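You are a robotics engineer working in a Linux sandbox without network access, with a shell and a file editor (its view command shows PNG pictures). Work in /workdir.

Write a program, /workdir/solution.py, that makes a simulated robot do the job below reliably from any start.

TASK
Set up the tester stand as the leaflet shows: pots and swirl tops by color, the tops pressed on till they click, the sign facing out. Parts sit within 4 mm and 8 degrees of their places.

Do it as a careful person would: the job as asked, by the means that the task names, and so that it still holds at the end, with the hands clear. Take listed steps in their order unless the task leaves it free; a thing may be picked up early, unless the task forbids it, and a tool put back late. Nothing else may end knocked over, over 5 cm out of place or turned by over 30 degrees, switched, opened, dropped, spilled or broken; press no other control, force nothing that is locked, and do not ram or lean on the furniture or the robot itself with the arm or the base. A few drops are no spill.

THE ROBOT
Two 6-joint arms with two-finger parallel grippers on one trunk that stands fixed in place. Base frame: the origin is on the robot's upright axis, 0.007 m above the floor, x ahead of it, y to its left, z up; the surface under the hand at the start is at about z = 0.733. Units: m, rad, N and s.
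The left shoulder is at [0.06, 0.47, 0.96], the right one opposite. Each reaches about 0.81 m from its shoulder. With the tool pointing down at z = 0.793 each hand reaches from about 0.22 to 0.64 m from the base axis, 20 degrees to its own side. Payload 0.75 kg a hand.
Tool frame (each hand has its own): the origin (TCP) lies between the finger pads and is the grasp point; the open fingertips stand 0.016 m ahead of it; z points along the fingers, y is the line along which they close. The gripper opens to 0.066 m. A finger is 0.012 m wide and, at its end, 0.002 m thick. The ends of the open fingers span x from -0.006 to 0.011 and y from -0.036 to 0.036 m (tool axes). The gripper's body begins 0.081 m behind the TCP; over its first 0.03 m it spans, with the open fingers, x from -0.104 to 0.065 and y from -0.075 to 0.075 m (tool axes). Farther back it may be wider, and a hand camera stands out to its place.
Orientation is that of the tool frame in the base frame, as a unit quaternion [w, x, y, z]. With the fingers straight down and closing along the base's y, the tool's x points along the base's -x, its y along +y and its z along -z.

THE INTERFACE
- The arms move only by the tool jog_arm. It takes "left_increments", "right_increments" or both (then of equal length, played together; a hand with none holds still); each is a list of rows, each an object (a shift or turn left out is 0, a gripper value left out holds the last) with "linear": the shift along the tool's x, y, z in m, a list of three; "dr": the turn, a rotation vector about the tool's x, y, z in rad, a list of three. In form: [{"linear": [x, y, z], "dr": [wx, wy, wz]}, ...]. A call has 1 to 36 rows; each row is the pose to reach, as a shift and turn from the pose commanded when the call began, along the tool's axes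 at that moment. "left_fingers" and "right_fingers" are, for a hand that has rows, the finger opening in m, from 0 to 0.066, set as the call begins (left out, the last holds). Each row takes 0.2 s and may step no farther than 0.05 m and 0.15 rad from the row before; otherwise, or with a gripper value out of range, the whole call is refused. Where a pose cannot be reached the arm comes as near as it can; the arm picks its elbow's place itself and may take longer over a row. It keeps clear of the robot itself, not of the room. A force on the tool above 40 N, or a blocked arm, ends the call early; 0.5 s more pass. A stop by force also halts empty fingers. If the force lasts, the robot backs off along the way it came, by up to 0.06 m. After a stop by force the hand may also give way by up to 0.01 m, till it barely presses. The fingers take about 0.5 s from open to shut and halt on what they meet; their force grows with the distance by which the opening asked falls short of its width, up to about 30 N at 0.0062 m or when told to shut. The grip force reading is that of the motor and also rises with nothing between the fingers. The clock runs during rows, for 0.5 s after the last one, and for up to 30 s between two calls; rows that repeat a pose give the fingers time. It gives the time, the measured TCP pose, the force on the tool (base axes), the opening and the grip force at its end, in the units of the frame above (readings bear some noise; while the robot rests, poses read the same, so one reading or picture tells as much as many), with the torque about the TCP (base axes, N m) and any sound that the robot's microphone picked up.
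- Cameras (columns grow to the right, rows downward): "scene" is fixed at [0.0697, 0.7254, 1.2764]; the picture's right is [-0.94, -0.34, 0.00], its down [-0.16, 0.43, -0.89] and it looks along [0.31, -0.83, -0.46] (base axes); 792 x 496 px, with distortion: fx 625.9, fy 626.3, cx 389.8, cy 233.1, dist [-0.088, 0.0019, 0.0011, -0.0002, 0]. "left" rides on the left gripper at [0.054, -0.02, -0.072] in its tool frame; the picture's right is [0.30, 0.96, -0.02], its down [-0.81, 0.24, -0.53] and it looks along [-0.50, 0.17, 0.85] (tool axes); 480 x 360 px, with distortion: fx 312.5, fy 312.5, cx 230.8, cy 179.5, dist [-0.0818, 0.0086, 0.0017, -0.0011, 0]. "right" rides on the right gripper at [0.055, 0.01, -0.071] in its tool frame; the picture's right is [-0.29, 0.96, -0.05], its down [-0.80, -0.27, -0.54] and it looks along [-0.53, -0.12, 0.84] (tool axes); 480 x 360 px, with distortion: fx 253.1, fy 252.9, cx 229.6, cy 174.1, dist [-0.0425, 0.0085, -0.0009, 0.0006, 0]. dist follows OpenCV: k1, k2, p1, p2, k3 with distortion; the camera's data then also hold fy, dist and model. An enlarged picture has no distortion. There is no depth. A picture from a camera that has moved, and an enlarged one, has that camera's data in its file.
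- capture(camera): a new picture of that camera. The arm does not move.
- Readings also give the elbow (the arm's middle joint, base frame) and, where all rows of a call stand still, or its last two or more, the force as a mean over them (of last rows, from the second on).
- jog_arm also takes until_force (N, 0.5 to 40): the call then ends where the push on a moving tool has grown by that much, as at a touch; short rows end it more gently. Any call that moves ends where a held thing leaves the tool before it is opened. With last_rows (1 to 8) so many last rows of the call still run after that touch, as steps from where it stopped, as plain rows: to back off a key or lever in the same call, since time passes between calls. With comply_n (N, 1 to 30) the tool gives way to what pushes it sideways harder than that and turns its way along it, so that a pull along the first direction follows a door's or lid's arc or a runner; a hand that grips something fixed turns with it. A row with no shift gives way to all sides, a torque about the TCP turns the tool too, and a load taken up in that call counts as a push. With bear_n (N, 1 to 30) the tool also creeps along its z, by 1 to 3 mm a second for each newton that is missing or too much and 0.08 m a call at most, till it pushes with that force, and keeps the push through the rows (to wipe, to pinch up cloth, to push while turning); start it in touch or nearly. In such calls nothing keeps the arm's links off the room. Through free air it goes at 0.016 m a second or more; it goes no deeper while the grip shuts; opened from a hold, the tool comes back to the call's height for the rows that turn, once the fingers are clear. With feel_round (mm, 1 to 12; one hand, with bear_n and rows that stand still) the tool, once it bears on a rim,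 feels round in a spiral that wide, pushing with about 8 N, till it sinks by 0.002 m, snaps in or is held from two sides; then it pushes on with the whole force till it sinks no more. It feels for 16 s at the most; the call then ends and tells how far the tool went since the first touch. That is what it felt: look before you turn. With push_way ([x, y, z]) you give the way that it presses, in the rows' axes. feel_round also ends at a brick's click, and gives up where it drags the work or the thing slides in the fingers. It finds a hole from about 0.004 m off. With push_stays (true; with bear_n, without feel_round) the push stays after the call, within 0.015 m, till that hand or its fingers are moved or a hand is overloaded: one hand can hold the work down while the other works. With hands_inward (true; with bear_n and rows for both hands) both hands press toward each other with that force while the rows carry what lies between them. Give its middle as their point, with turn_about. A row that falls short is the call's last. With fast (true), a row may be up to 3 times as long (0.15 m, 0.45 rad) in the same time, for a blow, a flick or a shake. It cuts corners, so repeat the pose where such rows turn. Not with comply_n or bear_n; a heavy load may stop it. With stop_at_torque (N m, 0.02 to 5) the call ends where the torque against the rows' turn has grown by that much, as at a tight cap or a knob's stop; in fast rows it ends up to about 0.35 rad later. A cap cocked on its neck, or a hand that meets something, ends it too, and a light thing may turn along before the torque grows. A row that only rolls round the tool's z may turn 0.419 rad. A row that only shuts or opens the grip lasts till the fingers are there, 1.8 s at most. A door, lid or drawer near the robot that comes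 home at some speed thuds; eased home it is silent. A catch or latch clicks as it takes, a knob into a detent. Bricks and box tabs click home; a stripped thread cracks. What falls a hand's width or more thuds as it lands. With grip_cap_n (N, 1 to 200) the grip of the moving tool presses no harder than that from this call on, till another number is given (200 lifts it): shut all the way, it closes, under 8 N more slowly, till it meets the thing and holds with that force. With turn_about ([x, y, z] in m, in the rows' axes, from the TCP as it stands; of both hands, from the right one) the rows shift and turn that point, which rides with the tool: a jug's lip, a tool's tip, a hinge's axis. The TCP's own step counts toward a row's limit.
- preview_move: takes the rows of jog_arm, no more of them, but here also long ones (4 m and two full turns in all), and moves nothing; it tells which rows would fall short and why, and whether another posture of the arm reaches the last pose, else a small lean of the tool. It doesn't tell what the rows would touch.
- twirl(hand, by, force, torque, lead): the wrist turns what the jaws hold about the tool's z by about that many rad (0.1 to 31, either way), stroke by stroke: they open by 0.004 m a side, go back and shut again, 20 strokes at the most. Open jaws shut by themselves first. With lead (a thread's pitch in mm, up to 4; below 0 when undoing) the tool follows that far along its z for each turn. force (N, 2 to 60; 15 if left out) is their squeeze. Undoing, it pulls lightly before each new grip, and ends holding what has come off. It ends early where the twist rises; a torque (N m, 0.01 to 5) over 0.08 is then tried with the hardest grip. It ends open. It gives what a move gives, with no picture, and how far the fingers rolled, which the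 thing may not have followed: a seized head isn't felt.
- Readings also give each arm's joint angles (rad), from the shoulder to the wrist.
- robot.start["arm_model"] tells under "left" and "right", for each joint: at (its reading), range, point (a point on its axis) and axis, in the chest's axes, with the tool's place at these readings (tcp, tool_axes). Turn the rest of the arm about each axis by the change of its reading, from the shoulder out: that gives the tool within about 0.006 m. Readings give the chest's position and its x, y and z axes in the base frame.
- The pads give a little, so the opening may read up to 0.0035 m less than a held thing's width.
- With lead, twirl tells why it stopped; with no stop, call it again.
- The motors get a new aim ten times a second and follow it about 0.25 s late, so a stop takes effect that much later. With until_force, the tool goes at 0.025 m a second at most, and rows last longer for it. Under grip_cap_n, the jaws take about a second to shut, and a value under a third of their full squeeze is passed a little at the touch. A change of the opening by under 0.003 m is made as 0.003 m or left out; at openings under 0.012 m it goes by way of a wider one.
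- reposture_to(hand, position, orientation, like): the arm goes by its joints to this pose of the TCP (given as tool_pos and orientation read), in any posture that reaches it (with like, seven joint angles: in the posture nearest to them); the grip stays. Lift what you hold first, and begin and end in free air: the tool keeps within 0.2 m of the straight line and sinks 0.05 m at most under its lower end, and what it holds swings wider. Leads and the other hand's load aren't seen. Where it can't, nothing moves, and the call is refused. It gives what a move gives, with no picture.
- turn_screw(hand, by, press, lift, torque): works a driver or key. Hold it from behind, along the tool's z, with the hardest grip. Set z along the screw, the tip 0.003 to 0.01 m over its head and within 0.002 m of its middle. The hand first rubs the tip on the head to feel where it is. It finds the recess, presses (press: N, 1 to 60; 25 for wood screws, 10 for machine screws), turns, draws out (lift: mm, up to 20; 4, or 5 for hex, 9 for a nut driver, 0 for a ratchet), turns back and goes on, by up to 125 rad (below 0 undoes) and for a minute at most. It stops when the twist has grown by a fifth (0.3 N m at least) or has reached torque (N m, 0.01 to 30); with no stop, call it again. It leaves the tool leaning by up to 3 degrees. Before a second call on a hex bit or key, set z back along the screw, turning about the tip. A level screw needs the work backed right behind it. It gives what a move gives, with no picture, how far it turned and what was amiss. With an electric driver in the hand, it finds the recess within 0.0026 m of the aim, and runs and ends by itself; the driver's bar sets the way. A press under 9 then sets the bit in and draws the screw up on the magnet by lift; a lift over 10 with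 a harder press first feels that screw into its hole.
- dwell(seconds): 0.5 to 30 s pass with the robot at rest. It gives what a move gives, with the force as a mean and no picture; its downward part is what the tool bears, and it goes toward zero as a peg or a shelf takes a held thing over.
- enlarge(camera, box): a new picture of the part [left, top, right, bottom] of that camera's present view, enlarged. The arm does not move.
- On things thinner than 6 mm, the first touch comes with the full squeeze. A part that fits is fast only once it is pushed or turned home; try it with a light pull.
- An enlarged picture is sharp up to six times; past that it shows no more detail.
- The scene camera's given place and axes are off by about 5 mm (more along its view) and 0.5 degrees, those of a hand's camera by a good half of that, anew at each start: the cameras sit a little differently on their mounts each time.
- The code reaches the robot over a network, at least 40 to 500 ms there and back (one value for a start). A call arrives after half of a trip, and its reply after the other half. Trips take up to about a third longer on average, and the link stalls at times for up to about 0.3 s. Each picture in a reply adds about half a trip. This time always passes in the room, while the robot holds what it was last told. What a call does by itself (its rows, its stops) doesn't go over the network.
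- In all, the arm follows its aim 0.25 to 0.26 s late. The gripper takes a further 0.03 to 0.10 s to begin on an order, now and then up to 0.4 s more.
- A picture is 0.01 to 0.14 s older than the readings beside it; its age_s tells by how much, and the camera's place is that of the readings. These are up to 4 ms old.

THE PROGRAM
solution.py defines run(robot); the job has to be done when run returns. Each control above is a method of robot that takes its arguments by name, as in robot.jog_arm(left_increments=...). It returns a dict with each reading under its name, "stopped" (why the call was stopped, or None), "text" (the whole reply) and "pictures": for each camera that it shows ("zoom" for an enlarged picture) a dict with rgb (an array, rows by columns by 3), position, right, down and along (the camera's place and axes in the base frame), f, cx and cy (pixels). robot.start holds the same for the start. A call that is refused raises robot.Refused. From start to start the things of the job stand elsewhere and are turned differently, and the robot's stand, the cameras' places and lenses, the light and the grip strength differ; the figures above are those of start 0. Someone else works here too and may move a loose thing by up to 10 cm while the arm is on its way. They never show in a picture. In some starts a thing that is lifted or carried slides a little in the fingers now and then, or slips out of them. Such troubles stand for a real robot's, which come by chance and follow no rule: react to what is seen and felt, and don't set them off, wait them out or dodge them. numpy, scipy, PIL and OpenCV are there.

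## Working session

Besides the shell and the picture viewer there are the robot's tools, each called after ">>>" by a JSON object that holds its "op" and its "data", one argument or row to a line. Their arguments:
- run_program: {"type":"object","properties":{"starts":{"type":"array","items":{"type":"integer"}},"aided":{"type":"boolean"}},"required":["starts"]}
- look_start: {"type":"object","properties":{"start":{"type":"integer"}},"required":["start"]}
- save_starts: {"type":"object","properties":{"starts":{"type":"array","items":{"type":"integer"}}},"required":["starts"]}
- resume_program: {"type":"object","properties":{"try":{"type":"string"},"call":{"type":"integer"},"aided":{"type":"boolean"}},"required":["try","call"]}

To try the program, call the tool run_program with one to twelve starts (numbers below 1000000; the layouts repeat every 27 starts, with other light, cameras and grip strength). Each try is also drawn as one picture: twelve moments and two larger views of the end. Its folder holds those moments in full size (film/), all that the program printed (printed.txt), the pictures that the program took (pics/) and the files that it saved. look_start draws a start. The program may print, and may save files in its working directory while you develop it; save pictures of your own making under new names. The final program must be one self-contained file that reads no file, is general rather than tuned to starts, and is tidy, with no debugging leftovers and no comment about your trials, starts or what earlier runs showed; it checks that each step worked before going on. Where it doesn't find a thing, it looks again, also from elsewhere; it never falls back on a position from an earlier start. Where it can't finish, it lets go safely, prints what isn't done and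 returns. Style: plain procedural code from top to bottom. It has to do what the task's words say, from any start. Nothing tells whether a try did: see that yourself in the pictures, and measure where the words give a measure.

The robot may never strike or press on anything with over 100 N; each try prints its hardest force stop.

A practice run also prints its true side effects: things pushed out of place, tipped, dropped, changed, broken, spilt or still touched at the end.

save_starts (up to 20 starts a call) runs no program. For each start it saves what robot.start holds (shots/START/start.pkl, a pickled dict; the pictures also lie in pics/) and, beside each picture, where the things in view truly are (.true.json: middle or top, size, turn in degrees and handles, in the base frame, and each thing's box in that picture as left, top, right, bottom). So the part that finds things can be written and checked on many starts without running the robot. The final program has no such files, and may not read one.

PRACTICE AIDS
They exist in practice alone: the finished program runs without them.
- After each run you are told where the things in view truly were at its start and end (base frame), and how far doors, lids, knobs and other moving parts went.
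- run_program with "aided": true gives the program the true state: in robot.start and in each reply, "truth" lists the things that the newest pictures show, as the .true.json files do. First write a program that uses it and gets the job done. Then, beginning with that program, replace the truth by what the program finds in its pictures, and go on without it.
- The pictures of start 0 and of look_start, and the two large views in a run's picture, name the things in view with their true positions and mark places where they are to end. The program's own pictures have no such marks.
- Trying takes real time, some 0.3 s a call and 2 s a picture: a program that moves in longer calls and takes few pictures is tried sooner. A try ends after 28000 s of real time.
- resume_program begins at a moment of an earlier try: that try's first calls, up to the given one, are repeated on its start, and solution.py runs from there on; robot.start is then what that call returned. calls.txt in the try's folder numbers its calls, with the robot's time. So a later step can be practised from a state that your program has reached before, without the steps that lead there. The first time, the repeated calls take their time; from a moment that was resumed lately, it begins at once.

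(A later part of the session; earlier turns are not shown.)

```bash
cd /workdir && ls -la . src tools runs shots | head -120 && cat src/a_head.py src/b_arm.py
```

```text
.:
total 56
drwxr-xr-x  9 agent agent  4096 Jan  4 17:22 .
drwxr-xr-x 22 root  root   4096 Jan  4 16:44 ..
drwxr-xr-x  2 agent agent  4096 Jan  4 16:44 pics
drwxr-xr-x 12 agent agent  4096 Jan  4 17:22 runs
drwxr-xr-x 16 agent agent  4096 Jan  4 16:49 shots
-rw-r--r--  1 agent agent 13095 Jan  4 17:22 solution.py
drwxr-xr-x  2 agent agent  4096 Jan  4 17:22 src
drwxr-xr-x  3 agent agent  4096 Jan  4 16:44 start0
drwxr-xr-x  2 agent agent  4096 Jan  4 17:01 tmp
drwxr-xr-x  2 agent agent  4096 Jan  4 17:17 tools

runs:
total 48
drwxr-xr-x 12 agent agent 4096 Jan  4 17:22 .
drwxr-xr-x  9 agent agent 4096 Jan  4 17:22 ..
drwxr-xr-x  4 agent agent 4096 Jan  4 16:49 002_start0
drwxr-xr-x  4 agent agent 4096 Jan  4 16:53 003_start0
drwxr-xr-x  4 agent agent 4096 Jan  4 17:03 004_start0
drwxr-xr-x  4 agent agent 4096 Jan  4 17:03 004_start5
drwxr-xr-x  4 agent agent 4096 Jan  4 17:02 004_start8
drwxr-xr-x  4 agent agent 4096 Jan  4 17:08 005_start5
drwxr-xr-x  4 agent agent 4096 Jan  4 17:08 005_start8
drwxr-xr-x  4 agent agent 4096 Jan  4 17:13 006_start0
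drwxr-xr-x  4 agent agent 4096 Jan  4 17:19 007_start0
drwxr-xr-x  4 agent agent 4096 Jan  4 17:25 008_start0

shots:
total 64
drwxr-xr-x 16 agent agent 4096 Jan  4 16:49 .
drwxr-xr-x  9 agent agent 4096 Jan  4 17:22 ..
drwxr-xr-x  3 agent agent 4096 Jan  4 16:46 0
drwxr-xr-x  3 agent agent 4096 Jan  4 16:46 1
drwxr-xr-x  3 agent agent 4096 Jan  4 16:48 10
drwxr-xr-x  3 agent agent 4096 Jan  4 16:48 11
drwxr-xr-x  3 agent agent 4096 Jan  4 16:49 12
drwxr-xr-x  3 agent agent 4096 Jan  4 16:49 13
drwxr-xr-x  3 agent agent 4096 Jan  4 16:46 2
drwxr-xr-x  3 agent agent 4096 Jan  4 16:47 3
drwxr-xr-x  3 agent agent 4096 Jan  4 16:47 4
drwxr-xr-x  3 agent agent 4096 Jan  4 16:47 5
drwxr-xr-x  3 agent agent 4096 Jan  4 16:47 6
drwxr-xr-x  3 agent agent 4096 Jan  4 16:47 7
drwxr-xr-x  3 agent agent 4096 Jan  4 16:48 8
drwxr-xr-x  3 agent agent 4096 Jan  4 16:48 9

src:
total 28
drwxr-xr-x 2 agent agent 4096 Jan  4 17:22 .
drwxr-xr-x 9 agent agent 4096 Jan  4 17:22 ..
-rw-r--r-- 1 agent agent 1141 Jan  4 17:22 a_head.py
-rw-r--r-- 1 agent agent 3547 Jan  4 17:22 b_arm.py
-rw-r--r-- 1 agent agent 4511 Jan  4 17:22 c_move.py
-rw-r--r-- 1 agent agent  766 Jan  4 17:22 z_debug.py

tools:
total 48
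drwxr-xr-x 2 agent agent 4096 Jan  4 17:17 .
drwxr-xr-x 9 agent agent 4096 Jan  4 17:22 ..
-rw-r--r-- 1 agent agent 6459 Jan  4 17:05 ba.py
-rw-r--r-- 1 agent agent 6027 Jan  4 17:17 exp6.py
-rw-r--r-- 1 agent agent 3127 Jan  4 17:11 fing.py
-rw-r--r-- 1 agent agent 1804 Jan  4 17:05 kfit.py
-rw-r--r-- 1 agent agent 1596 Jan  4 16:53 kin.py
-rw-r--r-- 1 agent agent  862 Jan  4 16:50 mont.py
-rw-r--r-- 1 agent agent  794 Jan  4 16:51 tr.py
-rw-r--r-- 1 agent agent 2644 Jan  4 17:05 vis0.py
"""Sets up the lip balm tester stand: pots into their rings, tops pressed on, sign into its slot.

The hand cameras find the parts by fitting their outlines. One Kalman filter holds the poses of all
parts together with the table's height, the kit's size and the errors of the arms and cameras.
"""
import itertools

import cv2
import numpy as np
from scipy.spatial.transform import Rotation

HANDS = ("left", "right")
OTHER = {"left": "right", "right": "left"}
SIDE = {"left": 1, "right": -1}
UP = np.array([0.0, 0.0, 1.0])
EYE = np.eye(3)

PINCH = np.array([0.0035, 0.0, 0.014])  # where the fingertips hold a part, in the tool frame
STIFFNESS = np.array([43, 265, 227, 10.4, 37, 10.4])  # N m / rad, shoulder to wrist
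WIDE = 0.066

arms = {}
things = {}
world = {}


class Setback(Exception):
    """A step did not work out and may be tried again."""


def rot(vector):
    return Rotation.from_rotvec(vector).as_matrix()


def rotvec(matrix):
    return Rotation.from_matrix(matrix).as_rotvec()


def about(axis, angle):
    return rot(np.multiply.outer(angle, EYE[axis]))


def norm(vector):
    return np.linalg.norm(vector, axis=-1)


# ---------------------------------------------------------------- arm model

def forward(hand, q):
    """Pinch point, tool axes, joint points and joint axes at the joint angles q."""
    upper, fore, tool = arms[hand]["lengths"]
    point, R, points, axes = arms[hand]["shoulder"], EYE, [], []
    turns = rot(q[:, None] * EYE[[2, 1, 1, 2, 1, 2]])
    for axis, turn, length in zip((2, 1, 1, 2, 1, 2), turns, (0, upper, fore, 0, tool, 0)):
        points.append(point)
        axes.append(R[:, axis])
        R = R @ turn
        point = point + length * R[:, 2]
    return point + R @ PINCH, R, np.array(points), np.array(axes)


def jacobian(hand, q, at=None):
    p, _, points, axes = forward(hand, q)
    return np.vstack([np.cross(axes, (p if at is None else at) - points).T, axes.T])


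def inverse(hand, p, R):
    """Joint angles for one pose or many; beyond reach the elbow comes out straight."""
    upper, fore, tool = arms[hand]["lengths"]
    wrist = p - R @ (PINCH + tool * UP) - arms[hand]["shoulder"]
    waist = np.arctan2(wrist[..., 1], wrist[..., 0])
    elbow = np.arccos(np.clip((norm(wrist) ** 2 - upper ** 2 - fore ** 2) / (2 * upper * fore), -1, 1))
    shoulder = (np.arctan2(norm(wrist[..., :2]), wrist[..., 2])
                - np.arctan2(fore * np.sin(elbow), upper + fore * np.cos(elbow)))
    W = np.swapaxes(about(2, waist) @ about(1, shoulder + elbow), -1, -2) @ R
    roll = (np.arctan2(W[..., 1, 2], W[..., 0, 2]) + np.pi / 2) % np.pi - np.pi / 2
    W = about(2, -roll) @ W
    pitch = np.arctan2(W[..., 0, 2], W[..., 2, 2])
    spin = np.arctan2(W[..., 1, 0], W[..., 1, 1])
    return np.stack([waist, shoulder, elbow, roll, pitch, spin], -1)


def joint_step(hand, q, shift, turn, damping=0.03):
    """The joint change that makes the shift, and as much of the turn as comes cheaply."""
    weights = np.array([1, 1, 1, 0.04, 0.04, 0.04])
    J = jacobian(hand, q) * weights[:, None]
    return np.linalg.solve(J.T @ J + damping ** 2 * np.eye(6), J.T @ (np.r_[shift, turn] * weights))


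def set_up_arm(start, hand):
    model = {key: np.array(value) for key, value in start["arm_model"][hand].items()}
    real = norm(model["axis"]) > 0.5
    points, tcp = model["point"][real] + start["chest position"], model["tcp"] + start["chest position"]
    w, x, y, z = start[hand + "_orientation"]
    read = Rotation.from_quat([x, y, z, w]).as_matrix()
    R = rot(rotvec(min(model["tool_axes"], model["tool_axes"].T, key=lambda axes: np.abs(axes - read).sum())))
    arm = arms[hand] = {"shoulder": points[1], "lengths": norm(np.diff([*points[[1, 2, 4]], tcp], axis=0))}
    q = inverse(hand, tcp + R @ PINCH, R)
    arm["signs"] = np.sign(np.sum(forward(hand, q)[3] * model["axis"][real], axis=1))
    arm["zero"] = q - arm["signs"] * model["at"][real]
    arm["limits"] = np.sort(arm["zero"] + arm["signs"] * model["range"][real].T, axis=0)
    arm.update(command=q, in_step=True, holds=None)
    read_arm(start, hand)


def read_arm(reply, hand):
    arm = arms[hand]
    q = arm["zero"] + arm["signs"] * np.delete(reply[hand + "_joint angles"], 2)
    p, R, _, _ = forward(hand, q)
    arm["reading"] = q + joint_step(hand, q, reply[hand + "_tool_pos"] + R @ PINCH - p, np.zeros(3), 0.1)
    arm["opening"] = reply[hand + "_opening"]
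    arm["force"] = np.array(reply[hand + "_wrist_force"])


def joints(hand):
    """The true joint angles: the readings with their estimated offsets."""
    return arms[hand]["reading"] + value(hand + " joints")


def tool(hand):
    return forward(hand, joints(hand))[:2]
```

```bash
cd /workdir && cat src/c_move.py src/z_debug.py && cat tools/vis0.py
```

```text
# ---------------------------------------------------------------- motion

def play(hand, path, fingers=None):
    """Commands a list of true joint angles, one a row."""
    arm = arms[hand]
    for first in range(0, len(path), 36):
        rows = [q - value(hand + " joints") for q in path[first:first + 36]]
        p0, R0, _, _ = forward(hand, arm["command"])
        poses = [forward(hand, q)[:2] for q in rows]
        order = {hand + "_increments": [
            {"linear": (R0.T @ (p - R @ PINCH - p0) + PINCH).tolist(), "dr": rotvec(R0.T @ R).tolist()}
            for p, R in poses]}
        if fingers is not None:
            order[hand + "_fingers"] = float(fingers)
        reply = world["robot"].jog_arm(**order)
        for each in HANDS:
            read_arm(reply, each)
        arm["command"] = rows[-1]
        arm["click"] = "click" in reply["text"]
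        log_play(hand, reply)  # DEBUG
        if reply["stopped"]:
            arm.update(command=arm["reading"], in_step=False)
            raise Setback(f"the {hand} arm was stopped: {reply['stopped']}")


def commanded(hand):
    return arms[hand]["command"] + value(hand + " joints")


def grip(hand, opening):
    play(hand, [commanded(hand)] * 4, opening)


def line(hand, q0, q1, step):
    """Joint angles from q0 to q1 with the pinch point on a straight line."""
    p0, p1 = forward(hand, q0)[0], forward(hand, q1)[0]
    fine = []
    for share in np.linspace(0, 1, 3 + int(np.abs(q1 - q0).max() / 0.08)):
        q = q0 + share * (q1 - q0)
        R = forward(hand, q)[1]
        for _ in range(2):
            p, now, _, _ = forward(hand, q)
            q = q + joint_step(hand, q, p0 + share * (p1 - p0) - p, rotvec(R @ now.T))
        fine.append(q)
    places, axes = zip(*(forward(hand, q)[:2] for q in fine))
    turns = [norm(rotvec(a.T @ b)) for a, b in zip(axes, axes[1:])]
    rows = np.r_[0, np.cumsum(np.max([norm(np.diff(places, axis=0)) / step, np.array(turns) / 0.12,
                                      np.abs(np.diff(fine, axis=0)).max(axis=1) / 0.16], axis=0))]
    marks = np.linspace(0, rows[-1], int(rows[-1]) + 2)[1:]
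    return list(np.array([np.interp(marks, rows, column) for column in np.array(fine).T]).T)


def move(hand, poses, step=0.035, fingers=None):
    """Goes through the poses in straight lines."""
    path = [commanded(hand)]
    for p, R in poses:
        path += line(hand, path[-1], inverse(hand, p, R), step)
    play(hand, path[1:] + path[-1:] * 2, fingers)
    expect_lag(hand)


def expect_lag(hand):
    """How far the command must lead each joint against friction: going down (row 0) and up (row 1) in angle."""
    reach = norm((forward(hand, joints(hand))[2][4] - arms[hand]["shoulder"])[:2])
    arms[hand]["lag"] = np.array([[-4, -max(5, 60 * (reach - 0.2)), -9, -3, -6, -5], [4, 6, 4, 3, 2, 5]]) / 1000


def nudge(hand, shift, R):
    """One small step with the friction allowed for; what it falls short by is learnt for the next."""
    q, lag = joints(hand), arms[hand]["lag"]
    step = joint_step(hand, q, shift, rotvec(R @ tool(hand)[1].T))
    way = np.clip(step / 0.002, -1, 1)
    ramp(hand, q + step + lag.mean(axis=0) + way * (lag[1] - lag[0]) / 2)
    short = np.clip(step - (joints(hand) - q), -0.012, 0.012)
    lag += short * (0.35 + 0.2 * np.array([-way, way]))


def ramp(hand, q, step=0.025):
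    q0 = commanded(hand)
    play(hand, list(np.linspace(q0, q, int(np.abs(q - q0).max() / step) + 2)[1:]))


def servo(hand, p, R, across=0.001, height=0.0015, tries=14, sink=0.012):
    """Steps the pinch point to p; it sinks only while it is roughly in line."""
    for count in range(tries):
        error = p - tool(hand)[0]
        if norm(error[:2]) < across and abs(error[2]) < height:
            log(f"servo {count} {np.round(error * 1000, 1)} turn {np.round(np.degrees(rotvec(R @ tool(hand)[1].T)), 1)}")  # DEBUG
            return True
        error[2] = max(error[2], -sink, min(0, error[2] + 2 * (norm(error[:2]) - 0.002)))
        nudge(hand, error, R)
    log(f"servo FAILED {np.round((p - tool(hand)[0]) * 1000, 1)} F {arms[hand]['force']} lag {np.round(arms[hand]['lag'] * 1000).tolist()}")  # DEBUG
    return False


def bear(hand, q, force):
    """Leans on what the hand touches at the joint angles q with this force, through the joints' springs."""
    torque = jacobian(hand, q)[:3].T @ force
    lag = arms[hand]["lag"]
    ramp(hand, q + torque / STIFFNESS + lag.mean(axis=0) + np.clip(torque, -1, 1) * (lag[1] - lag[0]) / 2, 0.012)


# DEBUG-BEGIN
import pickle, time
DBG = {"out": None, "t": 0, "views": [], "truth": {}, "calls": 0}


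def log(*a):
    if DBG["out"] is None:
        DBG["out"] = open("out.txt", "w")
    print(f"[{DBG['t']:.0f}]", *a, file=DBG["out"], flush=True)


def log_play(hand, reply):
    DBG["t"] = reply["t"]
    extra = {k: v for k, v in reply.items() if not k.startswith(("left", "right", "chest", "text", "pictures", "truth")) and v is not None and k != "t"}
    if extra:
        log("EVENT", hand, extra)
    with open("moves.txt", "a") as f:
        print(reply["t"], hand, np.round(tool(hand)[0] * 1000, 1), np.round((arms[hand]["command"] - arms[hand]["reading"]) * 1000), arms[hand]["force"], arms[hand]["opening"], np.round(joints(hand), 2), file=f)
# DEBUG-END
import numpy as np, cv2
from kin import *
HUE=np.radians([1,25,48,118,-134]); HW=np.radians([14,13,15,32,40])
def view_of(pic):
    rgb=pic['rgb']; f=pic['f']; fy=pic.get('fy',f)
    K=np.array([[f,0,pic['cx']],[0,fy,pic['cy']],[0,0,1]])
    if pic.get('dist') is not None: rgb=cv2.undistort(rgb,K,np.array(pic['dist'],float))
    im=rgb.astype(np.float32); px=im[::4,::4].reshape(-1,3); lo=px.min(1)
    w=np.median(px[lo>=np.percentile(lo,70)],0)
    im=im/w
    a=im[...,0]-.5*(im[...,1]+im[...,2]); b=.866*(im[...,1]-im[...,2])
    ch=np.hypot(a,b); hue=np.arctan2(cv2.GaussianBlur(b,(0,0),1.0),cv2.GaussianBlur(a,(0,0),1.0))
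    chan=[]
    for h,hw in zip(HUE,HW):
        d=np.abs((hue-h+np.pi)%(2*np.pi)-np.pi)
        chan.append((np.maximum(a*np.cos(h)+b*np.sin(h),0)*np.clip(3-2*d/hw,0,1)).astype(np.float32))
    dark=((im.max(2)<0.3)&(ch<0.06)).astype(np.uint8)
    dark=cv2.dilate(cv2.morphologyEx(dark,cv2.MORPH_OPEN,np.ones((5,5),np.uint8)),np.ones((9,9),np.uint8))
    U,_,V=np.linalg.svd(np.array([pic['right'],pic['down'],pic['along']]).T)
    return dict(rgb=rgb,im=im,lo=im.min(2),hi=im.max(2),chan=chan,dark=dark,F=np.array([f,fy]),c=np.array([pic['cx'],pic['cy']]),C=np.array(pic['position'],float),R=U@V)
def proj(v,X):
    Y=(X-v['C'])@v['R']; return Y[:,:2]/np.maximum(Y[:,2:],1e-3)*v['F']+v['c'],Y[:,2]
N=40; ANG=np.arange(N)*2*np.pi/N; CIR=np.c_[np.cos(ANG),np.sin(ANG),np.zeros(N)]
def circ(c,r,z): return CIR*r+[c[0],c[1],z]
def hull_samples(uv,idx,step=3):
    h=idx[cv2.convexHull(uv[idx].astype(np.float32),returnPoints=False)[:,0]]
    h2=np.roll(h,-1); d=uv[h2]-uv[h]; L=np.linalg.norm(d,axis=1)+1e-9; cum=np.r_[0,np.cumsum(L)]
    s=np.arange(0,cum[-1]*0.9999,max(step,cum[-1]/120)); k=np.searchsorted(cum,s,'right')-1
    n=np.c_[d[k,1],-d[k,0]]/L[k,None]
    if np.sum(n*(uv[h[k]]-uv[h].mean(0)))<0:n=-n
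    return h,h[k],h2[k],(s-cum[k])/L[k],n
def samp(img,P,near=False):
    P=P.astype(np.float32); sh=P.shape[:-1]; P=P.reshape(sh[0],-1,2)
    return cv2.remap(img,P[...,0],P[...,1],cv2.INTER_NEAREST if near else cv2.INTER_LINEAR).reshape(sh)
def find_edges(v,c,uv,n,L):
    t=np.arange(-L-4,L+4.01,0.5); P=uv[:,None]+t[None,:,None]*n[:,None]
    ch=samp(v['chan'][c],P); p=ch/(samp(v['hi'],P)+.25)
    q=0.5*ch-samp(v['lo'],P)
    sc=(p[:,5:-11]-2*p[:,12:-4])*(1-0.4*np.abs(t[8:-8])/L)
    k=sc.argmax(1)+8; best=sc.max(1)
    g=np.maximum(q[:,:-1]-q[:,1:],0)**2; tm=t[:-1]+.25; e=t[k]
    for _ in range(3):
        w=g*np.clip(2.5-np.abs(tm-e[:,None]),0,1); e=(w*tm).sum(1)/(w.sum(1)+1e-9)
    return e,best
def fill(m,poly,val): cv2.fillConvexPoly(m,np.round(poly*8).astype(np.int32),int(val),8,3)
```

```bash
cd /workdir && cat tools/ba.py tools/fing.py tools/mont.py tools/tr.py
```

```text
import sys; sys.path.insert(0,'tools')
from vis0 import *
np.set_printoptions(linewidth=200,suppress=True,precision=2)
GN=dict(pitch=58,ry=-8,H=26,rh=8,ri=18.5,ro=22,pr=17,ph=20,nr=13,nh=23,dr=10.5,dh=25,tr=17,th=10,t2=16.3,bias=0)
COL=['red','orange','yellow','green','blue']
def verts(x,s,z0):
    g={k:v*s/1000 for k,v in zip(GN,x)}; n=len(GN); sx,sy,yaw=x[n:n+3]; o=x[n+3:].reshape(10,2)/1000
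    u=np.array([np.cos(yaw/100),np.sin(yaw/100)]); w=np.array([-u[1],u[0]]); V=[]
    for c in range(5):
        p=np.array([sx,sy])/1000+u*g['pitch']*(c-2)+w*g['ry']
        V+=[circ(p,g[r],z0+g['H']+z) for r in('ro','ri') for z in(0,g['rh'])]
        p=o[c]; V+=[circ(p,g['pr'],z0),circ(p,g['pr'],z0+g['ph']),circ(p,g['nr'],z0+g['ph']),circ(p,g['nr'],z0+g['nh']),circ(p,g['dr'],z0+g['dh'])]
        p=o[c+5]; V+=[circ(p,g['tr'],z0),circ(p,g['tr'],z0+g['th']),circ(p,g['t2'],z0+.014*s),circ(p,.013*s,z0+.025*s),circ(p,.004*s,z0+.036*s)]
    return np.vstack(V)
def I(c,*k): return np.concatenate([np.arange(N)+(c*14+j)*N for j in k])
def slotbox(x,s,z0):
    n=len(GN); sx,sy,yaw=x[n:n+3]; R=rot([0,0,yaw/100])
    return np.array([[a,b,c] for a in(-.064,.064) for b in(.033,.047) for c in(.024,.044)])*s@R.T+[sx/1000,sy/1000,z0],R
def render(v,V,slot):
    uv,z=proj(v,V); Hh,W=v['dark'].shape; lab=np.zeros((Hh,W),np.uint8); F=[]; items=[]
    for c in range(5):
        for kind,ks in(('ring',(0,1,2,3)),('pot',(4,5,6,7,8)),('top',(9,10,11,12,13))):
            i=I(c,*ks)
            if z[i].min()<0.02 or uv[i,0].max()<0 or uv[i,1].max()<0 or uv[i,0].min()>W or uv[i,1].min()>Hh: continue
            items.append((np.linalg.norm(V[i].mean(0)[:2]-v['C'][:2]),c,kind))
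    for _,c,kind in sorted(items,reverse=True):
        if kind=='ring':
            o=hull_samples(uv,I(c,0,1)); a=hull_samples(uv,I(c,2)); b=hull_samples(uv,I(c,3))
            fill(lab,uv[o[0]],c+1); ar,pl=cv2.intersectConvexConvex(uv[a[0]].astype(np.float32),uv[b[0]].astype(np.float32))
            if ar>1: fill(lab,pl[:,0],0)
            F+=[(c,o,1),(c,a,-1),(c,b,-1)]
        elif kind=='pot':
            o=hull_samples(uv,I(c,4,5)); a=hull_samples(uv,I(c,6,7,8)); b=hull_samples(uv,I(c,8))
            fill(lab,uv[o[0]],c+1); fill(lab,uv[a[0]],c+1); fill(lab,uv[b[0]],0); F+=[(c,o,1),(c,b,-1)]
        else:
            o=hull_samples(uv,I(c,9,10,11)); a=hull_samples(uv,I(c,11,12,13))
            fill(lab,uv[o[0]],c+1); fill(lab,uv[a[0]],9); F+=[(c,o,1)]
    su,sz=proj(v,slot[0])
    if sz.min()>0.01:
        m=np.zeros_like(lab); fill(m,cv2.convexHull(su.astype(np.float32))[:,0],1)
        if (v['C']-slot[0].mean(0))@slot[1][:,1]>0: lab[m>0]=9
    return lab,F
def measure(v,V,slot,L):
    lab,F=render(v,V,slot); out=[]; Hh,W=lab.shape
    for c,(h,i,j,t,n),sg in F:
        n=n*sg; X=V[i]*(1-t[:,None])+V[j]*t[:,None]; uv,_=proj(v,X)
        ok=(samp(lab,uv-2.5*n,1)==c+1)&(samp(lab,uv-1.3*n,1)==c+1)&(samp(lab,uv+1.6*n,1)==0)&(samp(lab,uv+3*n,1)==0)
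        e,sc=find_edges(v,c,uv,n,L); m=uv+e[:,None]*n
        ok&=(sc>0.06)&(samp(v['dark'],m,1)==0)&(samp(v['dark'],uv,1)==0)&(m>5).all(1)&(m<[W-6,Hh-6]).all(1)&(uv>3).all(1)&(uv<[W-4,Hh-4]).all(1)
        out.append((i[ok],j[ok],t[ok],n[ok],m[ok]))
    return [np.concatenate(a) for a in zip(*out)]
def lin(v,V,me):
    i,j,t,n,m=me; X=V[i]*(1-t[:,None])+V[j]*t[:,None]; uv,z=proj(v,X); Y=(X-v['C'])@v['R']
    r=np.sum(n*(m-uv),1); nf=n*v['F']; g=np.c_[nf/z[:,None],-(nf*Y[:,:2]).sum(1)/z**2]@v['R'].T
    return r,g,-np.c_[g,np.cross(X-v['C'],g)]
def coarse(v,V,slot,S=70):
    w=dict(v); w['c']=v['c']+S; Hh,W=v['dark'].shape; w['dark']=np.zeros((Hh+2*S,W+2*S),np.uint8)
    lab,_=render(w,V,slot); sc=0
    for c in range(5):
        sc=sc+cv2.matchTemplate(cv2.GaussianBlur((lab==c+1).astype(np.float32),(0,0),3),np.minimum(v['chan'][c],.2),cv2.TM_CCORR)
    y,x=np.unravel_index(sc.argmax(),sc.shape); d=(S-np.array([x,y]))/v['F']
    v['R']=v['R']@rot(0.85*np.array([d[1],-d[0],0]))
def track(v,V,slot,Ls):
    for L in Ls:
        me=measure(v,V,slot,L)
        for _ in range(2):
            r,g,J=lin(v,V,me); w=1/(1+(r/(L/5))**2)
            d=np.linalg.solve(J.T@(J*w[:,None])+np.diag([1e5]*3+[1e4]*3)*L,J.T@(w*r)); v['C']=v['C']+d[:3]; v['R']=rot(d[3:])@v['R']
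    return me,r
def draw(v,V,me):
    im=cv2.resize(v['rgb'][...,::-1],None,fx=2,fy=2); i,j,t,n,m=me; uv,_=proj(v,V[i]*(1-t[:,None])+V[j]*t[:,None])
    for a in uv: cv2.circle(im,tuple(np.round(a*2+.5).astype(int)),1,(255,0,255),-1)
    return im
if __name__=='__main__':
  from mont import mont
  for d in sys.argv[1:]:
    s,log=pickle.load(open(d+'/log.pkl','rb')); T={t['name']:t for t in s['truth']}
    st=T['tester stand']; sc=st['size'][0]/.3; z0=st['foot_top_z'][0]
    x0=np.r_[list(GN.values()),np.array(st['centre'][:2])*1000,np.radians(st['yaw'])*100,np.ravel([T[c+k]['centre'][:2] for k in(' tester pot',' swirl top') for c in COL])*1000]
    sig=np.r_[[5]*(len(GN)-1),1,.3,.3,1,[.3]*20]; x=x0.copy(); views=[]
    V=verts(x,sc,z0); slot=slotbox(x,sc,z0)
    for l in log:
        if l[0]!='cap':continue
        v=view_of(l[3]['pictures'][l[1]]); v['h']=l[1]; v['rd']=l[2]; v['C0']=v['C'].copy(); v['R0']=v['R'].copy()
        try:
            coarse(v,V,slot); coarse(v,V,slot,30); me,r=track(v,V,slot,[14,14,10,10,7,7,5,5,4])
        except Exception as e: print(e); continue
        if len(r)>150 and np.median(np.abs(r))<1.5: views.append(v)
    for it in range(7):
        V=verts(x,sc,z0); slot=slotbox(x,sc,z0); dV=np.stack([(verts(x+0.01*e,sc,z0)-V)/0.01 for e in np.eye(len(x))],2)
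        A=np.diag(1/sig**2)*10; b=A@(x0-x); rs=[]
        for v in views:
            me,r=track(v,V,slot,[6,5] if it<3 else [3,3]); r,g,J=lin(v,V,me); i,j,t,n,m=me
            G=np.einsum('ni,nik->nk',g,dV[i]*(1-t[:,None,None])+dV[j]*t[:,None,None]); G[:,len(GN)-1]=1; r=r-x[len(GN)-1]
            w=1/(1+(r/(1.5 if it<3 else .6))**2); JW=J.T*w; S=np.linalg.solve(JW@J+np.eye(6),np.c_[JW@G,JW@r]); GJ=(G.T*w)@J
            A+=(G.T*w)@G-GJ@S[:,:-1]; b+=(G.T*w)@r-GJ@S[:,-1]; rs.append(np.median(np.abs(r))); v['me']=me; v['cov']=np.linalg.inv(JW@J+np.eye(6)); v['res']=rs[-1]
        x+=np.linalg.solve(A,b)
    print(d,len(views),'res',np.percentile(rs,[50,90,100]),' '.join(f'{k}={a:.2f}' for k,a in zip(GN,x)),'\n',(x-x0)[len(GN):])
    cv2.imwrite('tmp/m.png',mont([draw(v,V,v['me']) for v in views[3::9]],2))
    pickle.dump((s,x,[{k:v[k] for k in('h','rd','C','R','C0','R0','cov','res')} for v in views]),open(d+'/ba.pkl','wb'))
import sys; sys.path.insert(0,'tools')
from vis0 import *
from mont import mont
np.set_printoptions(linewidth=200,suppress=True,precision=2)
GN=dict(xa=-1,xb=11,yi=0,yo=2,xc=-13,xd=16,yi2=2,yo2=14,xe=16,bias=0)
def verts(x,w):
    g=dict(zip(GN,x)); V=[]
    for s in(1,-1):
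        V+=[[g[a],s*(w*500+g[b]),16] for a in('xa','xb') for b in('yi','yo')]+[[g[a],s*(w*500+g[b]),-16] for a,b in(('xc','yi2'),('xc','yo2'),('xd','yi2'),('xe','yo2'))]
    return np.array(V)/1000
groups=[]
def mk(pic,rd,h):
    v=view_of(pic); p,R=pose(rd,h); v['C']=R.T@(v['C']-p); v['R']=R.T@v['R']; v['w']=rd[h+'_opening']; v['C0']=v['C'].copy(); v['R0']=v['R'].copy(); v['g']=v['im'].mean(2); return v
for s in range(14):
    st=pickle.load(open(f'shots/{s}/start.pkl','rb'))
    for k,h in enumerate(('left','right')):
        g=[mk(st['pictures'][h],st,h)]
        if s in(5,8):
            l=pickle.load(open(f'runs/005_start{s}/log.pkl','rb'))[1][2+k]; g.append(mk(l[3]['pictures'][h],l[2],h))
        groups.append((s,h,g,np.zeros(6)))
x0=np.array(list(GN.values()),float); x=x0.copy(); Pc=np.diag(1/np.array([.002]*3+[.003]*3)**2)*3
for it,L in enumerate([20,14,10,8,6,4,4,3,3,3,3,3]):
    A=np.diag(1/np.array([3]*9+[.3])**2)*3; b=A@(x0-x); ims=[]; rs=[]
    for s,h,g,d in groups:
        Js=[];Gs=[];R_=[]
        for v in g:
            v['C']=v['C0']+d[:3]; v['R']=rot(d[3:])@v['R0']
            V=verts(x,v['w']); dV=np.stack([(verts(x+e,v['w'])-V) for e in np.eye(len(x))],2); uvs,_=proj(v,V); im=cv2.resize(v['rgb'][...,::-1],None,fx=2,fy=2)
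            for f in(0,1):
                _,i,j,t,n=hull_samples(uvs,np.arange(8)+8*f); X=V[i]*(1-t[:,None])+V[j]*t[:,None]; uv,z=proj(v,X)
                tt=np.arange(-L-4,L+4.01,.5); p=samp(v['g'],uv[:,None]+tt[None,:,None]*n[:,None])
                sc=p[:,12:-4]-2*p[:,5:-11]; k=sc.argmax(1)+8; gr=np.maximum(p[:,1:]-p[:,:-1],0)**2; tm=tt[:-1]+.25; e=tt[k]
                for _ in range(3):
                    w=gr*np.clip(2.5-np.abs(tm-e[:,None]),0,1); e=(w*tm).sum(1)/(w.sum(1)+1e-9)
                ok=(X[:,2]>-.010)&(sc.max(1)>.15); Y=(X-v['C'])@v['R']; nf=n*v['F']; gg=np.c_[nf/z[:,None],-(nf*Y[:,:2]).sum(1)/z**2]@v['R'].T
                G=np.einsum('ni,nik->nk',gg,dV[i]*(1-t[:,None,None])+dV[j]*t[:,None,None]); G[:,-1]=1
                Js.append(-np.c_[gg,np.cross(X-v['C'],gg)][ok]); Gs.append(G[ok]); R_.append(e[ok]-x[-1])
                for a in uv[ok]: cv2.circle(im,tuple(np.round(a*2+.5).astype(int)),1,(255,0,255),-1)
            ims.append(im[100:500,150:850])
        J=np.vstack(Js);G=np.vstack(Gs);r=np.concatenate(R_); w=1/(1+(r/(L/5))**2); JW=J.T*w
        S=np.linalg.solve(JW@J+Pc,np.c_[JW@G,JW@r-Pc@d]); GJ=(G.T*w)@J; d+=S[:,-1]; rs.append(np.median(np.abs(r)))
        A+=(G.T*w)@G-GJ@S[:,:-1]; b+=(G.T*w)@r-GJ@S[:,-1]
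    if it>0 and it%2 and it<10: x+=np.linalg.solve(A,b)
print(dict(zip(GN,x.round(2).tolist())),np.percentile(rs,[50,90,100]))
D=np.array([g[3] for g in groups])*1000; print(D.mean(0),D.std(0))
for s,h,g,d in groups:
    if s in(0,5,8): print(s,h,d[:3]*1000,d[3:]*57.3)
cv2.imwrite('tmp/m.png',mont([ims[k] for k in(0,10,11,13)],2))
import sys,cv2,numpy as np
def mont(ims,cols,w=None,h=None,labels=None):
    w=w or max(i.shape[1] for i in ims); h=h or max(i.shape[0] for i in ims)
    rows=(len(ims)+cols-1)//cols
    M=np.zeros((rows*h,cols*w,3),np.uint8)
    for k,i in enumerate(ims):
        s=min(w/i.shape[1],h/i.shape[0])
        if s!=1: i=cv2.resize(i,(int(i.shape[1]*s),int(i.shape[0]*s)),interpolation=cv2.INTER_AREA if s<1 else cv2.INTER_CUBIC)
        i=i.copy()
        if labels: cv2.putText(i,labels[k],(3,14),0,0.45,(255,0,255),1)
        M[k//cols*h:k//cols*h+i.shape[0],k%cols*w:k%cols*w+i.shape[1]]=i
    return M
if __name__=='__main__':
    out=sys.argv[1]; cols=int(sys.argv[2]); w=int(sys.argv[3]); h=int(sys.argv[4])
    fs=sys.argv[5:]
    cv2.imwrite(out,mont([cv2.imread(f) for f in fs],cols,w,h,['/'.join(f.replace('/pics','').split('/')[-2:])[:-4] for f in fs]))
import json,sys,glob,pickle
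for s in sys.argv[1:]:
    T={}
    for f in glob.glob(f'shots/{s}/pics/*.true.json'):
        for t in json.load(open(f))['things']: T[t['name']]=t
    st=pickle.load(open(f'shots/{s}/start.pkl','rb'))
    print('START',s,st['left_tool_pos'],st['right_tool_pos'],'scene',st['pictures']['scene']['position'],[round(st['pictures'][c]['f']) for c in ('scene','left','right')])
    for n in ('tester stand','tester sign'):
        t=T.get(n)
        if t: print('  ',n,t['centre'],t['size'],t['yaw'],t['tilt'],t['foot_top_z'])
    for k in ('tester pot','swirl top'):
        L=[(n,t) for n,t in T.items() if k in n]
        print('  ',k,L[0][1]['size'],' '.join(f"{n[0]}({t['centre'][0]:.2f},{t['centre'][1]:.2f}){'T%d'%t['tilt'] if t['tilt'] else ''}" for n,t in L))
```

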